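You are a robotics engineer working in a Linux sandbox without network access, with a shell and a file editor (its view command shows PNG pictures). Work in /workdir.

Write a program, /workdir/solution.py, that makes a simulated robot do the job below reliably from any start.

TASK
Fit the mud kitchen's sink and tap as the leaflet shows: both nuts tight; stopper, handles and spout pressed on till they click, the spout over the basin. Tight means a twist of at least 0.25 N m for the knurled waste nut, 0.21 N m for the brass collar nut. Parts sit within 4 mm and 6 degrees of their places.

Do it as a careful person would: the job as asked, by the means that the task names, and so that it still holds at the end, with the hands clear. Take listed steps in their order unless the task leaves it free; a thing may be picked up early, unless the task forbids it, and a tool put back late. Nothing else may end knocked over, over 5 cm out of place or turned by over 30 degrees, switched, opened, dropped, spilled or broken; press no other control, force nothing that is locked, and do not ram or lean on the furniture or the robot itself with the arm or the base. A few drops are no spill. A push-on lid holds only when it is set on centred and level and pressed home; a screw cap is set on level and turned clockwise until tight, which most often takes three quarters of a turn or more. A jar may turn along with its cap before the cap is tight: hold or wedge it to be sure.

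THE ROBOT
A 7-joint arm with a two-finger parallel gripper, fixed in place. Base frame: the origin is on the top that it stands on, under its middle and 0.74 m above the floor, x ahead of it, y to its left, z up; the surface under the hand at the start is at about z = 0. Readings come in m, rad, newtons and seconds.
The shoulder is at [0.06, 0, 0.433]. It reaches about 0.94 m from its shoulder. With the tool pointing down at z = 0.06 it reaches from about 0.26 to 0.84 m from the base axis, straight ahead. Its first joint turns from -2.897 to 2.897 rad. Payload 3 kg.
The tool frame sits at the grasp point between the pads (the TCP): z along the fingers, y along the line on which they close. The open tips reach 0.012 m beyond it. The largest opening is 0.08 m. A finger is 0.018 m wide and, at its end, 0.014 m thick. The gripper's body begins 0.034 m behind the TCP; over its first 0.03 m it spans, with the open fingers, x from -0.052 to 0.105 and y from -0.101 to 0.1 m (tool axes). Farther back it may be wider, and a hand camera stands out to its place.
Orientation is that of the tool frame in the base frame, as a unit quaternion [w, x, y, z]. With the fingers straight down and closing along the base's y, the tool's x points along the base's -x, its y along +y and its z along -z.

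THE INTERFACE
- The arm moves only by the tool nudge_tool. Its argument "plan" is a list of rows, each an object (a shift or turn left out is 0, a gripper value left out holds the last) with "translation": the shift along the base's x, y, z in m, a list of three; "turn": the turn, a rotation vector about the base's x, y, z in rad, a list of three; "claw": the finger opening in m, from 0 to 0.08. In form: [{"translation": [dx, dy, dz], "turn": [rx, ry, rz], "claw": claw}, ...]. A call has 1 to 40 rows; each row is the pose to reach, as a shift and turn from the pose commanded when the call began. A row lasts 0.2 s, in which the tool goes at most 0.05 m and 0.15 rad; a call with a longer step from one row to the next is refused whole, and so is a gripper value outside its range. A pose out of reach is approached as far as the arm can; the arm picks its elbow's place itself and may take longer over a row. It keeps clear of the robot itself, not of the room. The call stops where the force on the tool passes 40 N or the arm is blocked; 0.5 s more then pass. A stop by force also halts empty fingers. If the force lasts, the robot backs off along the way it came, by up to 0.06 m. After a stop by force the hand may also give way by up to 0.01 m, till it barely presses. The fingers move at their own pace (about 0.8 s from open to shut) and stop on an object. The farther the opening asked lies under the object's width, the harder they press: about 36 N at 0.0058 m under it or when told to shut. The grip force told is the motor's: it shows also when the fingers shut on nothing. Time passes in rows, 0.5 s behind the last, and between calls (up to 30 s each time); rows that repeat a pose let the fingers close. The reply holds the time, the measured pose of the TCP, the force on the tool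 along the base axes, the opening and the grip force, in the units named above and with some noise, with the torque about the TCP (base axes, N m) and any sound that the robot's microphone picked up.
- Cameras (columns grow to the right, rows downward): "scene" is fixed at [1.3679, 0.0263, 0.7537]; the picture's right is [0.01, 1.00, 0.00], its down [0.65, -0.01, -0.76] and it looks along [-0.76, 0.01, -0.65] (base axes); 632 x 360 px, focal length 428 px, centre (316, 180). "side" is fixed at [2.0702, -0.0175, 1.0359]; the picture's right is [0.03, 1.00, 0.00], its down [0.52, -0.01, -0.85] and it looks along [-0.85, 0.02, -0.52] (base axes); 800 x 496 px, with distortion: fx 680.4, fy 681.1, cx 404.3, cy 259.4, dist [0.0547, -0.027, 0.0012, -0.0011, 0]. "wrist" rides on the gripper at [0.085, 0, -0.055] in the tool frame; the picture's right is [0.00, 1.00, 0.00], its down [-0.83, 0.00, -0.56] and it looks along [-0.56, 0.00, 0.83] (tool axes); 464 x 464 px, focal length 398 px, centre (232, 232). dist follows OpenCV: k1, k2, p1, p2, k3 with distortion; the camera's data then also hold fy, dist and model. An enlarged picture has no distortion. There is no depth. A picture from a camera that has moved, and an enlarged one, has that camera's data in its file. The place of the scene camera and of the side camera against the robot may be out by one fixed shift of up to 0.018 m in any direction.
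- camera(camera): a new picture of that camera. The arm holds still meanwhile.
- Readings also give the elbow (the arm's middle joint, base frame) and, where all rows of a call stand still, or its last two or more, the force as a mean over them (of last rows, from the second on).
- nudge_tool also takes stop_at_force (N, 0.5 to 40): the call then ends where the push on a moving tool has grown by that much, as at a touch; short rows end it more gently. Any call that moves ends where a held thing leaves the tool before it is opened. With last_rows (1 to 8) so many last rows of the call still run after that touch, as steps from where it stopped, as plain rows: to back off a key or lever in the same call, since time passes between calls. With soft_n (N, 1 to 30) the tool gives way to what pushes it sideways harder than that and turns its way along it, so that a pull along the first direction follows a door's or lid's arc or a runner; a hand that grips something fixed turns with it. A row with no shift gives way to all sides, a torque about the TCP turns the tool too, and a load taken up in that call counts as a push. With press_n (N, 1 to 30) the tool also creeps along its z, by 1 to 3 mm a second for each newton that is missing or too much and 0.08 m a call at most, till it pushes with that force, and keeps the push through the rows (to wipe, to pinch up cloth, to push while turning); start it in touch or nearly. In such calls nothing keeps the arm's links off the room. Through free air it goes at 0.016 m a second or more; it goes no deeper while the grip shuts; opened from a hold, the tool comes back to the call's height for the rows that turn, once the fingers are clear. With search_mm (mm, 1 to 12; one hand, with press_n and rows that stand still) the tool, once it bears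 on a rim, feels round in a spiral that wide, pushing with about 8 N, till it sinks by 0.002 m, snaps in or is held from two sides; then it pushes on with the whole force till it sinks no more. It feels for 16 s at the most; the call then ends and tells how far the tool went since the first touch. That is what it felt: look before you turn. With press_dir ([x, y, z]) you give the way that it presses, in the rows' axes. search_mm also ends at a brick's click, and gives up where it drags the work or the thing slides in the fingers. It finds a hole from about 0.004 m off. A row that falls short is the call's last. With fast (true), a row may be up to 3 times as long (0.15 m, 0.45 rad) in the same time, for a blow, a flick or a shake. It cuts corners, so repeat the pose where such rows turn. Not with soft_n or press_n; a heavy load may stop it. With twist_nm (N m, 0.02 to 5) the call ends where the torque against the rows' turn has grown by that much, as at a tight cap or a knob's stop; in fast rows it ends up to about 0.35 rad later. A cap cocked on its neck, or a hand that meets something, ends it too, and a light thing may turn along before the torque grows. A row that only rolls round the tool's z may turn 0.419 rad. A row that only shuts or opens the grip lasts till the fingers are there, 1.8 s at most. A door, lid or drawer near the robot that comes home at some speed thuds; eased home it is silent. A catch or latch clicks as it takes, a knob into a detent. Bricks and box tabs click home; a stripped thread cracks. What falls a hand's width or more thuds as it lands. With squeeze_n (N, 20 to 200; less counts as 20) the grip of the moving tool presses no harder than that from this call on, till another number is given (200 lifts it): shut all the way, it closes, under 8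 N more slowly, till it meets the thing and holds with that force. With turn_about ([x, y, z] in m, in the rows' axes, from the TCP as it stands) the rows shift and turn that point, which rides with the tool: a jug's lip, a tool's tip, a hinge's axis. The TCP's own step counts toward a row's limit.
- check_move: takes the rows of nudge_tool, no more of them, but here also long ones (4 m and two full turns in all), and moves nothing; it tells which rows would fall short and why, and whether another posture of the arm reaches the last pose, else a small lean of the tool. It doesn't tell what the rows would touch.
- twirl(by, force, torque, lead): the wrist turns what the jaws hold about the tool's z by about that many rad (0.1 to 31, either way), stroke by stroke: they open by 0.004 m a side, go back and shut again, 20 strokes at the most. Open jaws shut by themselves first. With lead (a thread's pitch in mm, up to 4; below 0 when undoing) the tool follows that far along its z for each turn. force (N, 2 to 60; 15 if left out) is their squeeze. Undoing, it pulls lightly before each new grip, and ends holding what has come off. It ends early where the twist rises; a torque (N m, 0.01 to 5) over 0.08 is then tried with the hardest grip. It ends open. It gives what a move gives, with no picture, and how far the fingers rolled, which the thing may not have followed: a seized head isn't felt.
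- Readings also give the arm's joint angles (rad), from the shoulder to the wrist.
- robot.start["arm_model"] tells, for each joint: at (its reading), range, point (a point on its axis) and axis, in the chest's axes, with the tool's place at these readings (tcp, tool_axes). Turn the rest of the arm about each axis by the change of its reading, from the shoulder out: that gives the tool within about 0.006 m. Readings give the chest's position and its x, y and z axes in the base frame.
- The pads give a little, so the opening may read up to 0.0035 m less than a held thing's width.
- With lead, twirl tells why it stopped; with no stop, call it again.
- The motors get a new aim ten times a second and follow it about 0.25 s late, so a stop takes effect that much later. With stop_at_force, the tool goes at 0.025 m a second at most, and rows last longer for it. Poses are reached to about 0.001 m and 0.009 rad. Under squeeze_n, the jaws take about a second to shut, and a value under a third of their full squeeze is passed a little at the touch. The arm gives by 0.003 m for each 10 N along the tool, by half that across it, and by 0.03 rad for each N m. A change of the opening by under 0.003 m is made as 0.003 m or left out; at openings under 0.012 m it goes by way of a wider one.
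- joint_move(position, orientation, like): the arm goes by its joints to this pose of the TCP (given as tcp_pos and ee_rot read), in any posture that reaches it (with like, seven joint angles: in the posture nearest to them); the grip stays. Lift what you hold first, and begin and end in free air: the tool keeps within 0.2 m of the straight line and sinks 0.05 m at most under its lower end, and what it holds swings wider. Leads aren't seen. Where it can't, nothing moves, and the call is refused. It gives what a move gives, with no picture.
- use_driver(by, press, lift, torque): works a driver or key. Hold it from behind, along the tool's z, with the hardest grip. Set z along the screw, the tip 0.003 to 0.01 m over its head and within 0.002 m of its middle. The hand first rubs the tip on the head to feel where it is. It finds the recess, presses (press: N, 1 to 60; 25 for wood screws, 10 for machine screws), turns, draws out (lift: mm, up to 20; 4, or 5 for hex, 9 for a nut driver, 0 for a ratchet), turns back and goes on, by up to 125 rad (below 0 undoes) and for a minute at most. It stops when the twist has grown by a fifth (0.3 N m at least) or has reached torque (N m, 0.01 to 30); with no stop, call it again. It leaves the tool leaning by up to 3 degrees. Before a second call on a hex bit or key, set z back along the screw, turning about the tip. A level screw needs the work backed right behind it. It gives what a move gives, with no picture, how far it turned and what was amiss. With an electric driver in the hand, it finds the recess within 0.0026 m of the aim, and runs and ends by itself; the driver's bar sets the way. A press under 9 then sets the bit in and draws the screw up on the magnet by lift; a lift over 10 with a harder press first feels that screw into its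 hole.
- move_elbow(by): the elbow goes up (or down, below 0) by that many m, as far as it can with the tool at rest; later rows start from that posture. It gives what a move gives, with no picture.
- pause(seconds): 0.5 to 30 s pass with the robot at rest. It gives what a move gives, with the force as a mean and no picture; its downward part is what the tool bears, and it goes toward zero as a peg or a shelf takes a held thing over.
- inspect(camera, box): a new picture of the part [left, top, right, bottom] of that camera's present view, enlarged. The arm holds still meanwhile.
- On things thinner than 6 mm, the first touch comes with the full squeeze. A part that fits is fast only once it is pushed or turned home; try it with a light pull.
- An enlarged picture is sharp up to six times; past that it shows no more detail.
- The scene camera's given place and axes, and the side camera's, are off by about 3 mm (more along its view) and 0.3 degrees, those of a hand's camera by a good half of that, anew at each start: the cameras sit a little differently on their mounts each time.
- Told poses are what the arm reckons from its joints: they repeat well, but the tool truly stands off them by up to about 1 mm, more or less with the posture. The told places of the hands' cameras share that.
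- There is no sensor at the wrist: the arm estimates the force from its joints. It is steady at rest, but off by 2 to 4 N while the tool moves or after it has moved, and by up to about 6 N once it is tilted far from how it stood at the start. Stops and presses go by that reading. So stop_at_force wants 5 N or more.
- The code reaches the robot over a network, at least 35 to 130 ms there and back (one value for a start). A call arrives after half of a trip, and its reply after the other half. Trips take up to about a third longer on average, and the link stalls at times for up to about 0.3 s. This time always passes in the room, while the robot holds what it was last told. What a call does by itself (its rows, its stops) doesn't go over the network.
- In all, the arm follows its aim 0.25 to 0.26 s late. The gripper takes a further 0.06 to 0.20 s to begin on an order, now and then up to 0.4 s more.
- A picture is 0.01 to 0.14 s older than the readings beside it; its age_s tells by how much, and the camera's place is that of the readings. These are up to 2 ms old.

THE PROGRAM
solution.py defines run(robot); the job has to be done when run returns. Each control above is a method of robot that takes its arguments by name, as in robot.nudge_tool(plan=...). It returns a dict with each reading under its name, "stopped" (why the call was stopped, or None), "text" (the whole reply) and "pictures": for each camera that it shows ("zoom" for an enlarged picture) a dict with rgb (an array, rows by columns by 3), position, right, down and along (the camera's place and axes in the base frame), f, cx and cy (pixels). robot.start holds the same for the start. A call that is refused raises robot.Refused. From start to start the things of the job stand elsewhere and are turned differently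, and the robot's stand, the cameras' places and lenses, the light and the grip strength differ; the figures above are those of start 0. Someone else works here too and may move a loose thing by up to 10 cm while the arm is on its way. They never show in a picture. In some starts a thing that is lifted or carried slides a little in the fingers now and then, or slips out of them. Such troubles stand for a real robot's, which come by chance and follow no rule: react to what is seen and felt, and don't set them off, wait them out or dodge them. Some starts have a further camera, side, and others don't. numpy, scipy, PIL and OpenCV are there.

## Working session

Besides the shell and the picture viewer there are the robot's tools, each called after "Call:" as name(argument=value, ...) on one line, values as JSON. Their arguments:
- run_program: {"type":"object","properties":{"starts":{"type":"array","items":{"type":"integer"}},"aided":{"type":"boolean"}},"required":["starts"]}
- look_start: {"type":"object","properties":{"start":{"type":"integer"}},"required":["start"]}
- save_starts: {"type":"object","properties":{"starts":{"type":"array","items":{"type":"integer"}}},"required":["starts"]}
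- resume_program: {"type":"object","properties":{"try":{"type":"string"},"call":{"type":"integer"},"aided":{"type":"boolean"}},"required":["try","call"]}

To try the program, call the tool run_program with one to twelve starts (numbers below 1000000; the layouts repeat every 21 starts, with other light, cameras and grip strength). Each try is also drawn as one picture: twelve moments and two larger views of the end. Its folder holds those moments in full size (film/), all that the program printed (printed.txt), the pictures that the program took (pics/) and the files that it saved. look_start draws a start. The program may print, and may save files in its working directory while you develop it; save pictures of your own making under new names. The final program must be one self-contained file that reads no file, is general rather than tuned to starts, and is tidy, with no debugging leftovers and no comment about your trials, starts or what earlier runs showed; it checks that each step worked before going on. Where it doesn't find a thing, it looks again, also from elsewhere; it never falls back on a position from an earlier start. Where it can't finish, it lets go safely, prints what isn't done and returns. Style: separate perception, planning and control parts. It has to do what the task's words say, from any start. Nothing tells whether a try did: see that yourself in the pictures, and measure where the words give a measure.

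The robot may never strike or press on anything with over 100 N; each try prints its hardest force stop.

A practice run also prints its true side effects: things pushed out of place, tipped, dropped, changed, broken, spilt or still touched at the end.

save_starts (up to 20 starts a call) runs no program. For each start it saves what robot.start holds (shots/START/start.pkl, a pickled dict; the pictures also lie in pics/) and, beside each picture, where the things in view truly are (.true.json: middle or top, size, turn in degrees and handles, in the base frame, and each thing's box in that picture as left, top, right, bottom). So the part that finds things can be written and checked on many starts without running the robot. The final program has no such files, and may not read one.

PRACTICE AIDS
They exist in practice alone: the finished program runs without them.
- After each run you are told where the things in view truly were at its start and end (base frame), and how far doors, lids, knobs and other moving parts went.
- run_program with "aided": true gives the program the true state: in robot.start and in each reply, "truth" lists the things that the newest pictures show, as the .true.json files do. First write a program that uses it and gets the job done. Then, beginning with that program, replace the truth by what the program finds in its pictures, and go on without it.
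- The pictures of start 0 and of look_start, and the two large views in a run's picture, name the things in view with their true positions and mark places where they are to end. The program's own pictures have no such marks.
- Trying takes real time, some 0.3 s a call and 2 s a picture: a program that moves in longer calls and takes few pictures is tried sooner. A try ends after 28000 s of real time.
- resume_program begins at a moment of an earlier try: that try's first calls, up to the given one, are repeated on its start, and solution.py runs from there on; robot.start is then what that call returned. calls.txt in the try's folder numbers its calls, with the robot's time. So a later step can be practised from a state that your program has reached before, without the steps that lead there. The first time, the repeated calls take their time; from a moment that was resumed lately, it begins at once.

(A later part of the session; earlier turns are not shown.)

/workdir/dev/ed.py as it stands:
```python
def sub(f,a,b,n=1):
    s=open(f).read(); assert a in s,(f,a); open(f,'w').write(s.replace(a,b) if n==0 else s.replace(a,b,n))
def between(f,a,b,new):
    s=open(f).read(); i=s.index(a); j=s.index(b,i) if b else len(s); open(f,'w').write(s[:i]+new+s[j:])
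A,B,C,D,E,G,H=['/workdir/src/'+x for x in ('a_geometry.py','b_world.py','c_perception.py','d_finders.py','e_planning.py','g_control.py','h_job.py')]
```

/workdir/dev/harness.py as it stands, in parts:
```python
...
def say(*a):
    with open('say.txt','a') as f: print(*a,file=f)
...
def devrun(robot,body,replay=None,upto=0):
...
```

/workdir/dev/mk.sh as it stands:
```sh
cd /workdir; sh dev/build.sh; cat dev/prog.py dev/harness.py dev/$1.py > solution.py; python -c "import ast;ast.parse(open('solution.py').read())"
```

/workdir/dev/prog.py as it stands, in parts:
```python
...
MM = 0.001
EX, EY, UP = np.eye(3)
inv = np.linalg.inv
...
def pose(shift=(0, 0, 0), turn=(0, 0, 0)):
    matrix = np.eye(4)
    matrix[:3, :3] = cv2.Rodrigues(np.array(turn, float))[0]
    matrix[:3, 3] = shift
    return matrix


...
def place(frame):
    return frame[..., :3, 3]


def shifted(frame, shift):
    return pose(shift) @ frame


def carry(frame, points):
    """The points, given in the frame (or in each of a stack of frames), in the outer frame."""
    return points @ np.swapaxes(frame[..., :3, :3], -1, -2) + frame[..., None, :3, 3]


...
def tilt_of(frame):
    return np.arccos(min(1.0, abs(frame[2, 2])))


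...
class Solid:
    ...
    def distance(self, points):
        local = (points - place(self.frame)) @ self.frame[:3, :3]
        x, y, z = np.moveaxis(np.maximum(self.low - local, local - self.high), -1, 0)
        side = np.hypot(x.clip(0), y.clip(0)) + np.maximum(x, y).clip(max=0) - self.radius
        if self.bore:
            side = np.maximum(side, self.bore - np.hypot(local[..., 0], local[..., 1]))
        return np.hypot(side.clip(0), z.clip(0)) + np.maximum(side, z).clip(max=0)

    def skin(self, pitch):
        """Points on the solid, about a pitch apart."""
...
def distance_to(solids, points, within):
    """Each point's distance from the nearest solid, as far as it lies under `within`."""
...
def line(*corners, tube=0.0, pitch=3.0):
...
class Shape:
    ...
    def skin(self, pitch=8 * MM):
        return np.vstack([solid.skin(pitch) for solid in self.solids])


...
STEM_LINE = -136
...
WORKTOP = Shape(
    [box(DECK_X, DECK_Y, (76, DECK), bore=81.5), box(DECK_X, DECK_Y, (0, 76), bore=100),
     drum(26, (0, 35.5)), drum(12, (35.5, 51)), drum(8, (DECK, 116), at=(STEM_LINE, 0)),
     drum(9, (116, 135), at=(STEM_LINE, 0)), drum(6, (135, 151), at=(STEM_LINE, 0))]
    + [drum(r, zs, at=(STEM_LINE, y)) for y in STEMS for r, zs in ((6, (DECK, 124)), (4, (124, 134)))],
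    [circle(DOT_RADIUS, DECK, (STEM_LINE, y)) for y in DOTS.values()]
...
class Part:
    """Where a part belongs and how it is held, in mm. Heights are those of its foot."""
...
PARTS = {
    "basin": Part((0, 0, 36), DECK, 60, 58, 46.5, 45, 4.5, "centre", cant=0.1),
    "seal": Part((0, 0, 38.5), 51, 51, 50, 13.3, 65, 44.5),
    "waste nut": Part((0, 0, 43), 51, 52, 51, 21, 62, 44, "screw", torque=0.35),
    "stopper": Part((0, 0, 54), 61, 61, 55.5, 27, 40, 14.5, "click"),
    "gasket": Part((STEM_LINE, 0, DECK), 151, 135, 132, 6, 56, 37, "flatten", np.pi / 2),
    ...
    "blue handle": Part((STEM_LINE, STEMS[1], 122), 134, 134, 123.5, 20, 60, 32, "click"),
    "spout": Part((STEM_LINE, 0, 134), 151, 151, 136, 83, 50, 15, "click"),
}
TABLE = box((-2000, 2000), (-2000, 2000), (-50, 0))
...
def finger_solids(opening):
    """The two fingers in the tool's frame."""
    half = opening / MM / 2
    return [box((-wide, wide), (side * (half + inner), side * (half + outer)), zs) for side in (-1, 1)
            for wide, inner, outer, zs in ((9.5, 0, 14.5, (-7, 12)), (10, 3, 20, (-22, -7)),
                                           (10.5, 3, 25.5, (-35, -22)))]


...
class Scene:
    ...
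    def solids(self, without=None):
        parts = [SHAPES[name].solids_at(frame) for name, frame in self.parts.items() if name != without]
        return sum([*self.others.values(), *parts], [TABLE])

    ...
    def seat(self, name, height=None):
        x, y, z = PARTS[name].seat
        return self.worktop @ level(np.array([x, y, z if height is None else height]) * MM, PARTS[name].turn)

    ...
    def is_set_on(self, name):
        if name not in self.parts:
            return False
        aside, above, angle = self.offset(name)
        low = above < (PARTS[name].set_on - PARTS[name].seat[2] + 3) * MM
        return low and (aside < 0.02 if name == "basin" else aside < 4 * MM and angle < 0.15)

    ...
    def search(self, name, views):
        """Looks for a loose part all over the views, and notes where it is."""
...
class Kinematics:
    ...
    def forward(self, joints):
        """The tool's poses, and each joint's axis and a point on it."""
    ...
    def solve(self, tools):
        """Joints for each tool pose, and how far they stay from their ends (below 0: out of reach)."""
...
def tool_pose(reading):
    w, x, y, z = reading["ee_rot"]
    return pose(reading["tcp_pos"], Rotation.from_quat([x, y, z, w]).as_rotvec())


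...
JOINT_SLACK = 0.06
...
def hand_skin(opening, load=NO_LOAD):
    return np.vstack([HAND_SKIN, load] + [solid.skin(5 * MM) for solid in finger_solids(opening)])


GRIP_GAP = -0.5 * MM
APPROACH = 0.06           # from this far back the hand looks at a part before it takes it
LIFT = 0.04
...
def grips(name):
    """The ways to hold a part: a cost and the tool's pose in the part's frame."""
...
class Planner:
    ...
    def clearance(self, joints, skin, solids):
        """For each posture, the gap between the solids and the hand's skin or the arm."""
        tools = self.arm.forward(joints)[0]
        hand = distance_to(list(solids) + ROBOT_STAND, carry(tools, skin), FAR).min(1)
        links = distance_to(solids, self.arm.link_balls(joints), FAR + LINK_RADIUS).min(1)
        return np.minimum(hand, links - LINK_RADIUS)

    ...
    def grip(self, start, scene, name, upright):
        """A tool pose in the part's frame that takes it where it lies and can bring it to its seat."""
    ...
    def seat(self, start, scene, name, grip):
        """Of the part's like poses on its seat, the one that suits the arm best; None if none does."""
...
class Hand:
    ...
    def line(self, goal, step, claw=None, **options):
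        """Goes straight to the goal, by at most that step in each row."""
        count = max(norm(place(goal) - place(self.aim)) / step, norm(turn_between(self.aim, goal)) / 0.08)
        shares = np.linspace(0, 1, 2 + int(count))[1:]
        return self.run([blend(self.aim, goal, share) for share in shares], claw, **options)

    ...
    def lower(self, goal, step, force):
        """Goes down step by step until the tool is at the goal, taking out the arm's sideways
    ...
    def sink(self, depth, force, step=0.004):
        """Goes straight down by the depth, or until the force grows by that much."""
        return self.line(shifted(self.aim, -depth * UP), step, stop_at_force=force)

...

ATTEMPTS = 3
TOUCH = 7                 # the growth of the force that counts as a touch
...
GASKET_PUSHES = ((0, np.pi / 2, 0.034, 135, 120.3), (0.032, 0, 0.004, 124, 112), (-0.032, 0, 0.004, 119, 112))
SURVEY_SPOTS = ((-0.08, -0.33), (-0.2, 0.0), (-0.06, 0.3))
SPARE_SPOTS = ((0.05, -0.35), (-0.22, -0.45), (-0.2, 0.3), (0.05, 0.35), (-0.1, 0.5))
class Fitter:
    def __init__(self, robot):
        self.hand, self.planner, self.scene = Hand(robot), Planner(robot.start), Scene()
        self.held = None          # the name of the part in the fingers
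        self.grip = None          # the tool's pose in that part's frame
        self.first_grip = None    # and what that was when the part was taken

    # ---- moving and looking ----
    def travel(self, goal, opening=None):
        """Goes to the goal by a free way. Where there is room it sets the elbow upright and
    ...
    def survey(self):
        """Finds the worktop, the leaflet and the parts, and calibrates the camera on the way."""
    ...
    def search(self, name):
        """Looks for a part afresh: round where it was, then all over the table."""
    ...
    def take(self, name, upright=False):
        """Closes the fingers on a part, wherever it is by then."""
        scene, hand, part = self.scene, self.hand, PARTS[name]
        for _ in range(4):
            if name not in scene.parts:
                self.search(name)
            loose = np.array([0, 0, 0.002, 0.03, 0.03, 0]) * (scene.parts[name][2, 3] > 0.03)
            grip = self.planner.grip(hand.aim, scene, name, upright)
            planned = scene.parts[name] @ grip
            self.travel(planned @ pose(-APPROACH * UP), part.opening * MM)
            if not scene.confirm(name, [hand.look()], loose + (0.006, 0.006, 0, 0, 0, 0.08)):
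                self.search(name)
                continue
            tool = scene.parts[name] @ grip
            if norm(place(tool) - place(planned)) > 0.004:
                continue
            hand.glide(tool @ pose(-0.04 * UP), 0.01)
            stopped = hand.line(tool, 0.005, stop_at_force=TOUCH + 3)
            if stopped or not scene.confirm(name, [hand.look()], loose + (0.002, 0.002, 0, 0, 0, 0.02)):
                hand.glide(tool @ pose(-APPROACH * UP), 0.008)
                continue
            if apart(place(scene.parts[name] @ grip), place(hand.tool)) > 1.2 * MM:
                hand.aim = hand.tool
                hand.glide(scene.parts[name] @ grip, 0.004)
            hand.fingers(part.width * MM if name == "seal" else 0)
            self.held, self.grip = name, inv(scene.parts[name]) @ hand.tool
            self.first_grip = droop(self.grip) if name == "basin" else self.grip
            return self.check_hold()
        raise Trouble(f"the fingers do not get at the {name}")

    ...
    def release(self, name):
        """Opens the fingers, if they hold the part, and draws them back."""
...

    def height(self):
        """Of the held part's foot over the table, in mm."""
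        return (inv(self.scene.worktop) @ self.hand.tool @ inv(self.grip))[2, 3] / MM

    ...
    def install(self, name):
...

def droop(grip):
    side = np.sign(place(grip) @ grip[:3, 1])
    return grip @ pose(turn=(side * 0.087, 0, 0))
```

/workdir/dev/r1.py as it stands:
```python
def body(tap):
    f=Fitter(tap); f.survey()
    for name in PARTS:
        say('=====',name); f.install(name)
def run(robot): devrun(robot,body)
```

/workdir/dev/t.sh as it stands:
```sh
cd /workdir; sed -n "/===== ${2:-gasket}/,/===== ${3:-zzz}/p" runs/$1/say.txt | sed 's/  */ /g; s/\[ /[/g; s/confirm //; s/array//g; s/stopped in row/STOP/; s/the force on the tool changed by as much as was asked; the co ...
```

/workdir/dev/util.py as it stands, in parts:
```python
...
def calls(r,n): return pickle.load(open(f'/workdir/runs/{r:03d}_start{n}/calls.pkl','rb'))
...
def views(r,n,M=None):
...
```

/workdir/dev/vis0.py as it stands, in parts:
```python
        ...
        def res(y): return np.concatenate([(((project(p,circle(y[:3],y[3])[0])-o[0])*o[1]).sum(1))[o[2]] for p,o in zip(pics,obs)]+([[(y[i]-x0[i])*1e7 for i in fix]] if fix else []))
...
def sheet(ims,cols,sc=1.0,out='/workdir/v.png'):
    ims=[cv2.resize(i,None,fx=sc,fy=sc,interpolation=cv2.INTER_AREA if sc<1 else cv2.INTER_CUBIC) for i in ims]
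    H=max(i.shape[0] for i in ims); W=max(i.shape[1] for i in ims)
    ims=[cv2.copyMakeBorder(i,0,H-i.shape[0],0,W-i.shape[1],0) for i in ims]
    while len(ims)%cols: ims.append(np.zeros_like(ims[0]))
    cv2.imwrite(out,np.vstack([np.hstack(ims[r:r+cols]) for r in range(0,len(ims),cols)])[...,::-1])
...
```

Call:
resume_program(try="038_start6", call=284)

```text
start 6: the program ran to its end; ended at 659 s after 22 calls; force stops 1, the hardest at 40 N; side effects: none; picture: runs/039_start6/film.png
truly, at the start (base frame, m): small steel basin middle [0.474, -0.654, 0.031], turned 86.0 degrees; red waste seal middle [0.289, -0.59, 0.018], turned 98.0 degrees; black tap gasket middle [0.292, -0.055, 0.023], turned 82.0 degrees; chrome tap bridge middle [0.396, 0.01, 0.01], turned 95.0 degrees; knurled waste nut middle [0.259, -0.696, 0.009], turned 88.0 degrees; black sink stopper middle [0.333, -0.673, 0.015], turned 124.0 degrees; brass collar nut middle [0.517, -0.129, 0.007], turned 101.0 degrees; red tap handle middle [0.483, -0.052, 0.013], turned 47.0 degrees; blue tap handle middle [0.524, 0.028, 0.013], turned 120.0 degrees; swan neck spout middle [0.252, 0.01, 0.069], turned -8.0 degrees; leaflet middle [0.065, -0.417, 0.133], turned 100.0 degrees; ribbed seal rest middle [0.289, -0.59, 0.008], turned 98.0 degrees
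truly, at the end (base frame, m): small steel basin middle [0.474, -0.654, 0.031], turned 86.0 degrees; red waste seal middle [0.289, -0.59, 0.018], turned 98.0 degrees; black tap gasket middle [0.298, -0.351, 0.097], turned 90.0 degrees; chrome tap bridge middle [0.298, -0.35, 0.109], turned 90.0 degrees; knurled waste nut middle [0.259, -0.696, 0.009], turned 88.0 degrees; black sink stopper middle [0.333, -0.673, 0.015], turned 124.0 degrees; brass collar nut middle [0.298, -0.35, 0.126], turned 116.0 degrees; red tap handle middle [0.298, -0.408, 0.135], turned 0.0 degrees; blue tap handle middle [0.298, -0.292, 0.135], turned 90.0 degrees; swan neck spout middle [0.339, -0.35, 0.193], turned 90.0 degrees; leaflet middle [0.065, -0.417, 0.133], turned 100.0 degrees
```

```bash
cd /workdir; sh dev/t.sh $(ls runs | tail -1) spout | head -50
```

```text
===== spout
 36 1 t635 [299. -349.2 276.9] F [0.8, 1.4, 0.0] w 0.05 
* 38 spout sup 0.86 col 1.00 [299.4 -349.6 131.5] d [1.9 0.5 -2.3] r [-0.001 0.018 0.065]
 39 1 t638 [303.9 -349.5 274.1] F [0.6, 0.8, 1.2] w 0.05 
* 41 spout sup 0.84 col 0.99 [299.1 -349.5 132.1] d [-0.3 0.1 0.6] r [0.001 0.001 -0.001]
 42 2 t640 [304. -349.1 254.8] F [1.3, 1.4, 1.1] w 0.05 
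 43 9 {'saf': 10} t642 [303. -349.5 214.8] F [1.8, 0.9, 0.6] w 0.05 
* 45 spout sup 0.83 col 0.96 [300.1 -349.2 132.1] d [1. 0.2 0.1] r [0.007 -0.001 0.001]
 46 4 t645 [303. -349.5 214.9] F [1.8, 1.0, 0.6] w 0.0159 
 47 3 t646 [299.4 -349.9 214.9] F [6.4, 1.4, -0.4] w 0.0159 
 48 8 {'press_n': 12} t649 [299.8 -350.3 214.3] F [2.3, 2.1, 10.5] w 0.0159 
 49 8 {'press_n': 20} t651 [298.9 -350.2 213.2] F [-1.8, 6.5, 22.0] w 0.0159  heard: snap
* 49 clicked spout 130.6646 20 1
 50 2 t652 [298.9 -350.2 213.2] F [0.8, 2.8, 9.1] w 0.0159 
 51 2 t653 [298.9 -350.2 213.2] F [2.0, 1.0, 3.9] w 0.0159 
 52 4 t654 [298.9 -350.2 212.1] F [2.4, 0.4, 1.0] w 0.0451 
 53 5 t656 [298.3 -349. 262.2] F [2.5, 0.9, -0.9] w 0.0451 
 54 2 t657 [287.2 -353.3 281.7] F [1.0, 1.1, 0.2] w 0.0451 
 55 4 t658 [216.5 -351.6 381.3] F [1.4, -0.4, 1.4] w 0.0799 
* 57 spout sup 0.85 col 1.00 [297.4 -350.3 135.1] d [-0. -0.2 0.4] r [-0.005 0.012 0. ]
* 57 inspect spout [0. 0.001 0.013]
real time 38
```

```bash
cd /workdir/dev; python - <<'E'
from ed import *
sub(B,'Part((STEM_LINE, 0, 134), 151, 151, 136,','Part((STEM_LINE, 0, 134.5), 151, 151, 136,')
sub(H,'ATTEMPTS = 3','ATTEMPTS = 4')
sub(H,'''            loose = np.array([0, 0, 0.002, 0.03, 0.03, 0]) * (scene.parts[name][2, 3] > 0.03)
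''','''            far, near = ON_SEAT if scene.is_set_on(name) else ON_TABLE
''')
sub(H,"loose + (0.006, 0.006, 0, 0, 0, 0.08)","far")
sub(H,"loose + (0.002, 0.002, 0, 0, 0, 0.02)","near")
sub(H,'''SURVEY_SPOTS =''','''# How far a part may be off its expected pose at the first look before a grip, and at the second.
ON_TABLE = (0.006, 0.006, 0, 0, 0, 0.08), (0.002, 0.002, 0, 0, 0, 0.02)
ON_SEAT = (0.0012, 0.0012, 0.003, 0.03, 0.03, 0.1), (0.0005, 0.0005, 0.001, 0.01, 0.01, 0.02)
SURVEY_SPOTS =''')
sub(H,'''            self.first_grip = droop(self.grip) if name == "basin" else self.grip
''','''            self.first_grip = droop(self.grip) if name == "basin" else self.grip
            self.origin = scene.parts[name]
''')
sub(H,'''        self.first_grip = None    # and what that was when the part was taken
''','''        self.first_grip = None    # what that was when the part was taken
        self.origin = None        # and where it was taken from
''')
sub(H,'''    def height(self):''','''    def put_back(self):
        """Sets the held part down where it was taken from."""
        name, tool = self.held, self.origin @ self.grip
        self.travel(shifted(tool, LIFT * UP))
        if self.hand.lower(shifted(tool, 0.008 * UP), 0.01, TOUCH):
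            self.hand.sink(0.012, TOUCH, 0.002)
        self.release(name)

    def height(self):''')
between(H,'def droop(',None,'''def droop(grip):
    """Held by its wall, the basin sags a little on the far side."""
    side = np.sign(place(grip) @ grip[:3, 1])
    return grip @ pose(turn=(side * 0.087, 0, 0))


def run(robot):
    fitter, to_do = Fitter(robot), list(PARTS)
    try:
        fitter.survey()
        while to_do:
            fitter.install(to_do[0])
            print(f"the {to_do.pop(0)} is fitted")
    except Trouble as trouble:
        print(f"{trouble}; not done: {', '.join(to_do)}")
        fitter.give_up()
''')
sub(H,'''

def droop(''','''
    def give_up(self):
        """Leaves the hand empty and clear of the work, as far as that can be done safely."""
        try:
            if self.held:
                self.put_back()
            self.hand.line(shifted(self.hand.aim, 0.08 * UP), 0.005, stop_at_force=TOUCH + 3)
        except Trouble as trouble:
            print(f"the hand stays where it is: {trouble}")


def droop(''')
open('r1.py','w').write('''_run=run
_inst=Fitter.install
def _install(s,name): say('=====',name); _inst(s,name)
Fitter.install=_install
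def body(tap): _run(tap)
def run(robot): devrun(robot,body)
''')
open('sum.sh','w').write(r'''cd /workdir; for d in runs/$1_start*; do echo "--- $d"; sed 's/  */ /g; s/\[ /[/g; s/confirm //; s/array//g; s/stopped in row/STOP/; s/q3.*q5 [-0-9.]*//; s/(the readings are from after.*//; s/stop_at_force/saf/; s/nudge //; s/; the commanded.*//' $d/say.txt | grep -v "is fitted" | grep -E '^#|sup 0\.[0-4]|col 0\.[0-4]|passed its limit|left the tool|REFUSED|Error|blocked|out of reach|thud|crack|search.* 0\.[0-5]|real time' | cut -c1-140; done
''')
E
sh mk.sh r1
```

```text
(no output)
```

Call:
run_program(starts=[1,2,3,4])

```text
start 1: the program ran to its end; ended at 294 s after 125 calls; force stops 0; side effects: none; picture: runs/040_start1/film.png
truly, at the start (base frame, m): small steel basin middle [0.472, -0.658, 0.031], turned 96.0 degrees; red waste seal middle [0.276, -0.578, 0.018], turned 87.0 degrees; black tap gasket middle [0.291, -0.041, 0.023], turned 70.0 degrees; chrome tap bridge middle [0.432, -0.095, 0.01], turned 93.0 degrees; knurled waste nut middle [0.304, -0.688, 0.009], turned 89.0 degrees; black sink stopper middle [0.179, -0.765, 0.015], turned 66.0 degrees; brass collar nut middle [0.564, -0.124, 0.007], turned 97.0 degrees; red tap handle middle [0.507, -0.076, 0.013], turned 86.0 degrees; blue tap handle middle [0.469, 0.054, 0.013], turned 124.0 degrees; swan neck spout middle [0.266, 0.031, 0.069], turned -20.0 degrees; leaflet middle [0.081, -0.482, 0.133], turned 100.0 degrees; ribbed seal rest middle [0.276, -0.578, 0.008], turned 87.0 degrees; tap parts board middle [0.278, -0.015, 0.015], turned 70.0 degrees
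truly, at the end (base frame, m): small steel basin middle [0.434, -0.351, 0.067], turned 147.0 degrees; red waste seal middle [0.434, -0.35, 0.041], turned 60.0 degrees; black tap gasket middle [0.291, -0.041, 0.023], turned 70.0 degrees; chrome tap bridge middle [0.432, -0.095, 0.01], turned 93.0 degrees; knurled waste nut middle [0.434, -0.35, 0.052], turned 140.0 degrees; black sink stopper middle [0.179, -0.765, 0.015], turned 66.0 degrees; brass collar nut middle [0.564, -0.124, 0.007], turned 97.0 degrees; red tap handle middle [0.507, -0.076, 0.013], turned 86.0 degrees; blue tap handle middle [0.469, 0.054, 0.013], turned 124.0 degrees; swan neck spout middle [0.266, 0.031, 0.069], turned -20.0 degrees
the basin is fitted
the seal is fitted
the waste nut is fitted
the stopper cannot be gripped where it lies; trying again
the stopper cannot be gripped where it lies; trying again
the stopper cannot be gripped where it lies; trying again
the stopper cannot be gripped where it lies; trying again
the stopper could not be fitted; not done: stopper, gasket, bridge, collar nut, red handle, blue handle, spout

start 2: the program ran to its end; ended at 120 s after 66 calls; force stops 4, the hardest at 121 N; side effects: none; picture: runs/040_start2/film.png
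truly, at the start (base frame, m): small steel basin middle [0.455, -0.698, 0.031], turned 82.0 degrees; red waste seal middle [0.259, -0.626, 0.018], turned 97.0 degrees; black tap gasket middle [0.31, -0.025, 0.023], turned 89.0 degrees; chrome tap bridge middle [0.389, -0.038, 0.01], turned 89.0 degrees; knurled waste nut middle [0.21, -0.712, 0.009], turned 93.0 degrees; black sink stopper middle [0.266, -0.779, 0.015], turned 58.0 degrees; brass collar nut middle [0.469, -0.094, 0.007], turned 79.0 degrees; red tap handle middle [0.453, -0.027, 0.013], turned 75.0 degrees; blue tap handle middle [0.527, 0.027, 0.013], turned 116.0 degrees; swan neck spout middle [0.263, 0.036, 0.069], turned -1.0 degrees
truly, at the end (base frame, m): small steel basin middle [0.435, -0.35, 0.067], turned 56.0 degrees; red waste seal middle [0.259, -0.626, 0.018], turned 97.0 degrees; black tap gasket middle [0.31, -0.025, 0.023], turned 89.0 degrees; chrome tap bridge middle [0.389, -0.038, 0.01], turned 89.0 degrees; knurled waste nut middle [0.21, -0.712, 0.009], turned 93.0 degrees; black sink stopper middle [0.266, -0.779, 0.015], turned 58.0 degrees; brass collar nut middle [0.469, -0.094, 0.007], turned 79.0 degrees; red tap handle middle [0.453, -0.027, 0.013], turned 75.0 degrees; blue tap handle middle [0.527, 0.027, 0.013], turned 116.0 degrees; swan neck spout middle [0.263, 0.036, 0.069], turned -1.0 degrees; leaflet middle [0.077, -0.448, 0.133], turned 99.0 degrees; tap parts board middle [0.29, -0.004, 0.015], turned 89.0 degrees
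a move was stopped: stopped in row 2: the force on the tool passed its limit at 121 N (the readings are from after the stop); the commanded pose is now the measured one; trying again
a move was stopped: stopped in row 16: the force on the tool passed its limit at 45 N (the readings are from after the stop); the commanded pose is now the measured one; trying again
a move was stopped: stopped in row 15: the force on the tool passed its limit at 46 N (the readings are from after the stop); the commanded pose is now the measured one; trying again
a move was stopped: stopped in row 4: the force on the tool passed its limit at 40 N (the readings are from after the stop); the commanded pose is now the measured one; trying again
the basin could not be fitted; not done: basin, seal, waste nut, stopper, gasket, bridge, collar nut, red handle, blue handle, spout

start 3: the program ran to its end; ended at 349 s after 130 calls; force stops 0; side effects: none; picture: runs/040_start3/film.png
truly, at the start (base frame, m): small steel basin middle [0.859, -0.238, 0.031], turned 123.0 degrees; red waste seal middle [0.679, -0.317, 0.018], turned 125.0 degrees; black tap gasket middle [0.302, 0.146, 0.023], turned 140.0 degrees; chrome tap bridge middle [0.407, 0.187, 0.01], turned 141.0 degrees; knurled waste nut middle [0.608, -0.372, 0.009], turned 102.0 degrees; black sink stopper middle [0.795, -0.41, 0.015], turned 138.0 degrees; brass collar nut middle [0.53, 0.168, 0.007], turned 125.0 degrees; red tap handle middle [0.461, 0.255, 0.013], turned 99.0 degrees; blue tap handle middle [0.399, 0.343, 0.013], turned 159.0 degrees; swan neck spout middle [0.225, 0.146, 0.069], turned 50.0 degrees; tap parts board middle [0.273, 0.143, 0.015], turned 140.0 degrees
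truly, at the end (base frame, m): small steel basin middle [0.624, -0.011, 0.067], turned -176.0 degrees; red waste seal middle [0.625, -0.011, 0.041], turned 90.0 degrees; black tap gasket middle [0.302, 0.146, 0.023], turned 140.0 degrees; chrome tap bridge middle [0.407, 0.187, 0.01], turned 141.0 degrees; knurled waste nut middle [0.625, -0.011, 0.052], turned 61.0 degrees; black sink stopper middle [0.795, -0.41, 0.015], turned 138.0 degrees; brass collar nut middle [0.53, 0.168, 0.007], turned 125.0 degrees; red tap handle middle [0.461, 0.255, 0.013], turned 99.0 degrees; blue tap handle middle [0.399, 0.343, 0.013], turned 159.0 degrees; swan neck spout middle [0.225, 0.146, 0.069], turned 50.0 degrees
the basin is fitted
the seal is fitted
the waste nut is fitted
the stopper cannot be gripped where it lies; trying again
the stopper cannot be gripped where it lies; trying again
the stopper cannot be gripped where it lies; trying again
the stopper cannot be gripped where it lies; trying again
the stopper could not be fitted; not done: stopper, gasket, bridge, collar nut, red handle, blue handle, spout

start 4: the program ran to its end; ended at 916 s after 425 calls; force stops 0; side effects: none; picture: runs/040_start4/film.png
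truly, at the start (base frame, m): small steel basin middle [0.441, -0.761, 0.031], turned 92.0 degrees; red waste seal middle [0.284, -0.643, 0.018], turned 115.0 degrees; black tap gasket middle [0.294, -0.072, 0.023], turned 87.0 degrees; chrome tap bridge middle [0.42, -0.143, 0.01], turned 96.0 degrees; knurled waste nut middle [0.175, -0.677, 0.009], turned 97.0 degrees; black sink stopper middle [0.262, -0.725, 0.015], turned 89.0 degrees; brass collar nut middle [0.555, -0.215, 0.007], turned 95.0 degrees; red tap handle middle [0.505, -0.084, 0.013], turned 67.0 degrees; blue tap handle middle [0.483, -0.008, 0.013], turned 82.0 degrees; swan neck spout middle [0.249, -0.01, 0.069], turned -3.0 degrees; leaflet middle [0.074, -0.39, 0.133], turned 91.0 degrees
truly, at the end (base frame, m): small steel basin middle [0.434, -0.401, 0.067], turned 111.0 degrees; red waste seal middle [0.434, -0.4, 0.041], turned 138.0 degrees; black tap gasket middle [0.298, -0.4, 0.097], turned 90.0 degrees; chrome tap bridge middle [0.298, -0.4, 0.109], turned 90.0 degrees; knurled waste nut middle [0.434, -0.4, 0.052], turned 150.0 degrees; black sink stopper middle [0.434, -0.4, 0.069], turned 66.0 degrees; brass collar nut middle [0.298, -0.4, 0.126], turned 7.0 degrees; red tap handle middle [0.298, -0.458, 0.137], turned 14.0 degrees; blue tap handle middle [0.483, -0.008, 0.013], turned 82.0 degrees; swan neck spout middle [0.249, -0.01, 0.069], turned -3.0 degrees
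the basin is fitted
the seal is fitted
the waste nut is fitted
the stopper is fitted
the gasket is fitted
the bridge is fitted
the collar nut is fitted
the red handle is not seen in the fingers; trying again
the red handle is not to be seen; trying again
the red handle is not to be seen; trying again
the red handle is not to be seen; trying again
the red handle could not be fitted; not done: red handle, blue handle, spout
```

```bash
cd /workdir; sh dev/sum.sh 040
```

```text
--- runs/040_start1
# the stopper cannot be gripped where it lies; trying again
# the stopper cannot be gripped where it lies; trying again
# the stopper cannot be gripped where it lies; trying again
# the stopper cannot be gripped where it lies; trying again
# the stopper could not be fitted; not done: stopper, gasket, bridge, collar nut, red handle, blue handle, spout
real time 315
--- runs/040_start2
 58 6 t98 [393.8 -305.7 113.9] F [-5.2, 6.4, 11.5] w 0.0304  STOP 2: the force on the tool passed its limit at 121 N 
# a move was stopped: STOP 2: the force on the tool passed its limit at 121 N 
 60 40 t105 [409.3 -306.5 146.2] F [-1.6, 8.0, 0.6] w 0.036  STOP 16: the force on the tool passed its limit at 45 N 
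# a move was stopped: STOP 16: the force on the tool passed its limit at 45 N 
 62 34 t110 [411. -303.9 163.2] F [-0.3, 3.7, 2.9] w 0.0438  STOP 15: the force on the tool passed its limit at 46 N 
# a move was stopped: STOP 15: the force on the tool passed its limit at 46 N 
 64 5 t114 [412.1 -297.8 190.1] F [-0.9, 4.2, 4.1] w 0.0112  out of reach, approached as far as the arm can: row 4 (row 4: joint 7 at its en
# a move was stopped: STOP 4: the force on the tool passed its limit at 40 N 
 65 7 {'saf': 20} t116 [411.7 -298.8 212.9] F [0.7, 0.9, 1.4] w 0.004  STOP 6: the held thing left the tool
# the basin could not be fitted; not done: basin, seal, waste nut, stopper, gasket, bridge, collar nut, red handle, blue handle, spout
real time 100
--- runs/040_start3
# the stopper cannot be gripped where it lies; trying again
# the stopper cannot be gripped where it lies; trying again
# the stopper cannot be gripped where it lies; trying again
# the stopper cannot be gripped where it lies; trying again
# the stopper could not be fitted; not done: stopper, gasket, bridge, collar nut, red handle, blue handle, spout
real time 357
--- runs/040_start4
* 336 red handle sup 0.72 col 0.16 [297. -458.1 149.9] d [0.3 -0.7 -1. ] r [-0.004 -0.011 0.011]
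# the red handle is not seen in the fingers; trying again
* 339 red handle sup 0.73 col 0.16 [297. -458. 180.] d [0.6 -0.6 -1.1] r [-0.006 -0.009 0.014]
* 343 search red handle 0.00 None
* 346 search red handle 0.00 None
* 350 search red handle 0.00 None
* 354 search red handle 0.00 None
* 357 search red handle 0.00 None
* 360 search red handle 0.00 None
* 364 search red handle 0.00 None
* 367 search red handle 0.00 None
# the red handle is not to be seen; trying again
* 372 search red handle 0.00 None
* 375 search red handle 0.00 None
* 378 search red handle 0.00 None
* 381 search red handle 0.00 None
* 384 search red handle 0.00 None
* 388 search red handle 0.00 None
* 392 search red handle 0.00 None
* 395 search red handle 0.00 None
# the red handle is not to be seen; trying again
* 400 search red handle 0.00 None
* 403 search red handle 0.00 None
* 406 search red handle 0.00 None
* 409 search red handle 0.00 None
* 412 search red handle 0.00 None
* 416 search red handle 0.00 None
* 420 search red handle 0.00 None
* 423 search red handle 0.00 None
# the red handle is not to be seen; trying again
# the red handle could not be fitted; not done: red handle, blue handle, spout
real time 865
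```

```bash
cd /workdir; sh dev/t.sh 040_start2 basin | head -32; cd dev;  python - <<'E'
from util import *
b={v.n:v for v in views(40,2)}; print(sorted(b))
a={v.n:v for v in views(40,4)}
import glob
fs=sorted(glob.glob('/workdir/runs/040_start2/film/*')); print(fs)
ims=[b[k].rgb for k in sorted(b)[-2:]]+[a[k].rgb for k in (336,339)]
sheet(ims,4,0.9)
E
```

```text
===== basin
 35 12 t68 [398.9 -618.8 119.6] F [-0.8, 1.5, 1.7] w 0.045 
 36 1 t69 [391.2 -634.4 104.8] F [0.2, 2.2, 0.1] w 0.045 
* 38 basin sup 0.66 col 0.99 [455.2 -698.7 0. ] d [-1.1 0.2 0. ] r [0. 0. 0.]
 39 2 t72 [394.5 -638. 84.8] F [0.1, 0.8, 0.4] w 0.045 
 40 8 {'saf': 10} t74 [400.8 -644.8 46.4] F [0.5, 2.1, 2.3] w 0.045 
* 42 basin sup 0.63 col 0.95 [454.7 -699. 0. ] d [-0.4 -0.4 0. ] r [0. 0. 0.]
 43 4 t78 [402.2 -646. 49.4] F [0.7, 3.8, 6.2] w 0.004 
 44 5 t79 [400.9 -644.6 85.9] F [-0.7, 1.3, -2.5] w 0.0036 
* 46 basin sup 0.83 col 0.83 [448.2 -695.4 34.1] d [-1.8 1.8 -4.9] r [-0.026 -0.009 0. ]
 47 7 t84 [426.9 -527.4 186.3] F [1.2, -1.1, -0.2] w 0.0036 
 48 13 t87 [386.4 -300.7 163.7] F [0.1, 0.3, 0.0] w 0.0036 
* 50 basin sup 0.72 col 0.99 [433.7 -350. 108. ] d [-1.7 1. -2.5] r [-0.018 0.022 -0. ]
 51 3 {'saf': 7} t90 [386.8 -300. 152. ] F [-0.5, -0.4, 0.3] w 0.0036 
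 52 3 {'saf': 7} t91 [387.8 -299.6 141.5] F [-0.4, 0.3, 0.5] w 0.0036 
 53 3 {'saf': 7} t92 [387.7 -298.8 130.6] F [0.5, -0.7, 0.0] w 0.0036 
 54 3 {'saf': 7} t94 [387.4 -298.7 119.4] F [1.5, 0.8, -0.2] w 0.0036 
 55 1 {'saf': 7} t94 [388. -299.7 117.6] F [1.1, 0.9, -0.6] w 0.0036 
 56 3 {'saf': 7} t96 [388.1 -299.9 108.8] F [2.9, -1.7, 0.9] w 0.0036 
* 56 set on basin 52.2672 [0.678 -1.548 -5.603]
 57 4 t97 [396.7 -308.2 113. ] F [24.0, -26.0, -8.8] w 0.03 
 58 6 t98 [393.8 -305.7 113.9] F [-5.2, 6.4, 11.5] w 0.0304  STOP 2: the force on the tool passed its limit at 121 N 
# a move was stopped: STOP 2: the force on the tool passed its limit at 121 N 
 59 7 {'saf': 20} t100 [396.2 -307.6 142.9] F [-1.3, 2.3, 0.5] w 0.0302 
 60 40 t105 [409.3 -306.5 146.2] F [-1.6, 8.0, 0.6] w 0.036  STOP 16: the force on the tool passed its limit at 45 N 
# a move was stopped: STOP 16: the force on the tool passed its limit at 45 N 
 61 7 {'saf': 20} t107 [408.7 -305.2 176.2] F [-1.1, 2.4, -1.7] w 0.0352 
 62 34 t110 [411. -303.9 163.2] F [-0.3, 3.7, 2.9] w 0.0438  STOP 15: the force on the tool passed its limit at 46 N 
# a move was stopped: STOP 15: the force on the tool passed its limit at 46 N 
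 63 7 {'saf': 20} t112 [410.3 -303. 193.3] F [-0.8, 2.7, 1.2] w 0.0392 
 64 5 t114 [412.1 -297.8 190.1] F [-0.9, 4.2, 4.1] w 0.0112  out of reach, approached as far as the arm can: row 4 (row 4: joint 7 at its en
# a move was stopped: STOP 4: the force on the tool passed its limit at 40 N 
[3, 6, 9, 13, 16, 20, 24, 27, 30, 34, 38, 42, 46, 50]
['/workdir/runs/040_start2/film/00_0s.png', '/workdir/runs/040_start2/film/01_11s.png', '/workdir/runs/040_start2/film/02_17s.png', '/workdir/runs/040_start2/film/03_31s.png', '/workdir/runs/040_start2/film/04_37s.png', '/workdir/runs/040_start2/film/05_68s.png', '/workdir/runs/040_start2/film/06_74s.png', '/workdir/runs/040_start2/film/07_87s.png', '/workdir/runs/040_start2/film/08_92s.png', '/workdir/runs/040_start2/film/09_105s.png', '/workdir/runs/040_start2/film/10_110s.png', '/workdir/runs/040_start2/film/11_120s.png']
```

View /workdir/v.png

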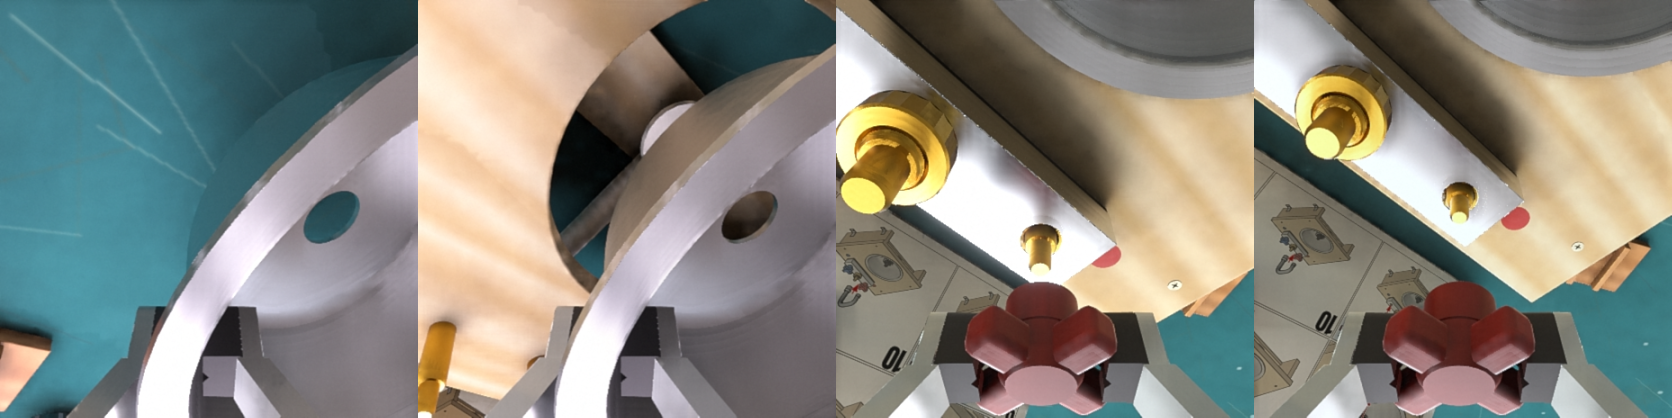

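```bash
cd /workdir/dev;  python - <<'E'
from util import *
import re
for r,n in ((33,0),(33,6),(34,0),(34,6),(40,1),(40,2),(40,3),(40,4)):
    txt=open(f'/workdir/runs/{r:03d}_start{n}/say.txt').read()
    m=re.search(r'\* (\d+) set on basin (.*)',txt)
    if not m: continue
    c=int(m[1]); d=calls(r,n)['calls']; N=pickle.load(open(f'/workdir/runs/{r:03d}_start{n}/notes.pkl','rb')); W=[e[2] for e in N if e[1]=='calib'][0]
    print(r,n,m[2])
    for i in (c-1,c,c+1):
        rep=d[i][2]; T=inv(W)@tool_pose(rep); w=rep['gripper_width']
        P=carry(T,np.vstack([s.skin(2*MM) for s in finger_solids(w)])); R=np.hypot(P[:,0],P[:,1]); side=np.sign(place(T)[:2]@T[:2,1]); outer=(carry(inv(T),P)[:,1]*side>0)
        k=np.argmin(P[:,2]+~outer)
        print('   tcp r %.1f z %.1f tilt %.2f'%(np.hypot(*place(T)[:2])*1e3,T[2,3]*1e3,tilt_of(T)),'outer low r %.1f z %.1f'%(R[k]*1e3,P[k,2]*1e3),'deck gap %.1f'%(WORKTOP.solids[0].distance(P).min()*1e3),rep['wrist_force'],w,str(rep['stopped'])[:30])
E
grep -h "inspect basin" ../runs/040*/say.txt; grep -h "search stopper" ../runs/040*/say.txt
```

```text
33 0 61.3327 [-0.276  0.402 -6.667]
   tcp r 75.2 z 114.0 tilt 0.34 outer low r 87.3 z 96.8 deck gap 2.8 [0.2, 0.5, 0.5] 0.0048 None
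   tcp r 75.7 z 118.6 tilt 0.33 outer low r 102.0 z 96.5 deck gap 2.5 [1.3, -1.1, -0.8] 0.0349 None
   tcp r 91.4 z 166.4 tilt 0.34 outer low r 117.7 z 144.3 deck gap 50.3 [0.2, 1.1, -0.6] 0.0346 None
33 6 60.876 [ 0.046 -0.13  -7.124]
   tcp r 76.3 z 111.1 tilt 0.33 outer low r 89.3 z 94.3 deck gap 0.3 [0.4, 0.3, 0.3] 0.0044 None
   tcp r 76.5 z 116.7 tilt 0.33 outer low r 102.5 z 94.9 deck gap 0.9 [0.4, 1.2, 0.0] 0.0348 None
   tcp r 93.1 z 163.4 tilt 0.33 outer low r 120.0 z 141.7 deck gap 47.7 [0.4, 0.5, 0.4] 0.0344 None
34 0 55.7382 [ 0.105 -0.542 -2.304]
   tcp r 68.9 z 111.0 tilt 0.23 outer low r 83.2 z 95.3 deck gap 1.3 [1.1, 0.9, -0.3] 0.0048 stopped in row 3: the force on
   tcp r 67.3 z 114.4 tilt 0.23 outer low r 95.8 z 95.3 deck gap 1.3 [0.2, 4.2, 0.8] 0.0342 None
   tcp r 68.4 z 163.8 tilt 0.23 outer low r 97.2 z 144.7 deck gap 50.7 [-0.4, 1.4, -0.5] 0.0346 None
34 6 55.8666 [-0.335 -0.992 -2.174]
   tcp r 68.9 z 110.2 tilt 0.23 outer low r 83.3 z 94.6 deck gap 0.6 [-0.1, 2.0, -0.2] 0.0048 stopped in row 3: the force on
   tcp r 65.9 z 113.5 tilt 0.23 outer low r 94.5 z 94.5 deck gap 0.5 [1.7, 1.7, -0.4] 0.034 None
   tcp r 68.1 z 163.2 tilt 0.23 outer low r 96.6 z 144.3 deck gap 50.3 [2.0, 1.4, 1.7] 0.0348 None
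40 1 52.0942 [-0.06   0.457 -5.939]
   tcp r 70.3 z 109.0 tilt 0.24 outer low r 84.2 z 93.5 deck gap -0.5 [1.3, -0.8, -0.2] 0.0036 stopped in row 3: the force on
   tcp r 70.7 z 112.6 tilt 0.23 outer low r 99.7 z 93.5 deck gap -0.5 [-0.5, -2.0, -0.4] 0.0349 None
   tcp r 70.2 z 162.3 tilt 0.24 outer low r 98.9 z 143.1 deck gap 49.1 [0.5, 0.4, -1.1] 0.0346 None
40 2 52.2672 [ 0.678 -1.548 -5.603]
   tcp r 67.9 z 107.3 tilt 0.24 outer low r 81.9 z 91.6 deck gap -0.5 [2.9, -1.7, 0.9] 0.0036 None
   tcp r 56.0 z 111.5 tilt 0.28 outer low r 81.9 z 91.6 deck gap -0.5 [24.0, -26.0, -8.8] 0.03 None
   tcp r 59.8 z 112.4 tilt 0.27 outer low r 86.0 z 92.7 deck gap -1.3 [-5.2, 6.4, 11.5] 0.0304 stopped in row 2: the force on
40 3 53.2641 [ 0.07   0.108 -4.75 ]
   tcp r 69.3 z 110.8 tilt 0.24 outer low r 83.8 z 95.0 deck gap 1.0 [-1.1, -0.2, -0.1] 0.0046 stopped in row 3: the force on
   tcp r 70.1 z 114.2 tilt 0.24 outer low r 99.0 z 94.9 deck gap 0.9 [-2.2, -2.9, -1.2] 0.0346 None
   tcp r 69.2 z 164.0 tilt 0.24 outer low r 98.2 z 144.7 deck gap 50.7 [-1.2, -0.6, 0.3] 0.0346 None
40 4 52.5246 [ 0.327 -0.547 -5.439]
   tcp r 70.8 z 109.2 tilt 0.24 outer low r 83.9 z 93.4 deck gap -0.6 [2.3, 0.1, 0.2] 0.0041 stopped in row 3: the force on
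   tcp r 70.6 z 112.7 tilt 0.24 outer low r 98.8 z 93.3 deck gap -0.7 [0.5, 1.6, 1.2] 0.0352 None
   tcp r 71.3 z 162.6 tilt 0.24 outer low r 99.3 z 143.2 deck gap 49.2 [0.2, 1.1, 0.8] 0.0348 None
* 64 inspect basin [ 0.001 -0.001  0.019]
* 58 inspect basin [ 0.    -0.001  0.014]
* 64 inspect basin [ 0.001 -0.001  0.012]
* 36 search stopper 0.66 (array([ 180.8, -762.7,    0. ]), 0)
* 34 search stopper 0.80 (array([ 266.3, -778. ,    0. ]), 0)
* 31 search stopper 0.80 (array([ 795.4, -409.6,    0. ]), 0)
* 35 search stopper 0.81 (array([ 258.7, -724.9,    0. ]), 0)
```

```bash
cd /workdir/dev; cat > dbg.py <<'E'
"""state after the survey of a record"""
from util import *
import prog
class Rep:
    Refused=RuntimeError
    def __init__(s,r,n): d=calls(r,n); s.start=d['start']; s.c=d['calls']; s.i=0
    def __getattr__(s,name):
        def f(**k):
            nm,_,r=s.c[s.i]; s.i+=1; assert nm==name,(s.i,nm,name); return r
        return f
prog.note=lambda *a:None
def surveyed(r,n,done=0):
    f=Fitter(Rep(r,n)); f.survey()
    for nm in list(PARTS)[:done]: f.scene.parts[nm]=f.scene.seat(nm)
    return f
E
python - <<'E'
from dbg import *
for n in (1,3):
    f=surveyed(40,n,3); sc=f.scene; P=f.planner; name='stopper'; fr=sc.parts[name]
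    solids=[s for s in sc.solids(name) if s is not TABLE]; res={}
    for cost,g in grips(name):
        t=fr@g; ts=[t,t@pose(-APPROACH*UP),shifted(t,LIFT*UP)]; j,sl=P.arm.solve(ts)
        if sl.min()<JOINT_SLACK: continue
        cl=P.clearance(j,hand_skin(0.04),solids)
        lean=round(float(np.arcsin(-g[2,0])),1)
        res.setdefault(lean,[]).append((round(cl.min()*1e3),P.seat(t,sc,name,g) is not None if cl.min()>GRIP_GAP else None))
    print(n,place(fr),{k:(len(v),max(v,key=lambda e:e[0]),sum(bool(e[1]) for e in v)) for k,v in res.items()})
    for cost,g in grips(name)[:9]:
        t=sc.seat(name,55.5)@g; j,sl=P.arm.solve([shifted(t,0.004*UP)]); sk=carry(P.arm.forward(j)[0][0],hand_skin(0.04)); d=distance_to(sc.solids(name),sk,0.08); print('  seat lean %.1f'%np.arcsin(-g[2,0]),sl,'gap %.1f'%(d.min()*1e3),hand_skin(0.04)[d.argmin()]*1e3)
E
```

```text
1 [ 0.18 -0.76  0.  ] {-0.2: (8, (-6, None), 0), -0.4: (9, (-13, None), 0), -0.6: (9, (-15, None), 0), -0.8: (10, (-14, None), 0), 0.2: (10, (-7, None), 0), 0.4: (10, (-13, None), 0), 0.6: (10, (-15, None), 0), 0.8: (5, (-42, None), 0)}
  seat lean -0.0 [0.75] gap 13.5 [  4.75 -20.    12.  ]
  seat lean -0.2 [0.86] gap 13.5 [ -9.5 -20.   12. ]
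  seat lean 0.2 [0.73] gap 4.3 [111.   0. -85.]
  seat lean -0.4 [0.99] gap 13.5 [ -9.5 -20.   12. ]
  seat lean 0.4 [0.82] gap -8.3 [111.   0. -85.]
  seat lean -0.6 [0.98] gap 7.1 [-52.  16. -46.]
  seat lean 0.6 [0.81] gap -8.9 [ 93.  18. -58.]
  seat lean -0.8 [0.87] gap -0.4 [-52. -16. -55.]
  seat lean 0.8 [0.77] gap -20.3 [111. -18. -58.]
3 [ 0.8  -0.41  0.  ] {}
  seat lean -0.0 [0.93] gap 13.5 [ 4.75 20.   12.  ]
  seat lean -0.2 [1.01] gap 13.5 [ -9.5 -20.   12. ]
  seat lean 0.2 [0.8] gap 4.3 [111.   0. -85.]
  seat lean -0.4 [0.95] gap 13.5 [-9.5 20.  12. ]
  seat lean 0.4 [0.85] gap -8.3 [111.   0. -85.]
  seat lean -0.6 [0.87] gap 7.2 [-52.  16. -46.]
  seat lean 0.6 [0.96] gap -8.9 [ 93.  18. -58.]
  seat lean -0.8 [0.75] gap -0.4 [-52.  16. -55.]
  seat lean 0.8 [0.94] gap -20.3 [111.  18. -58.]
```

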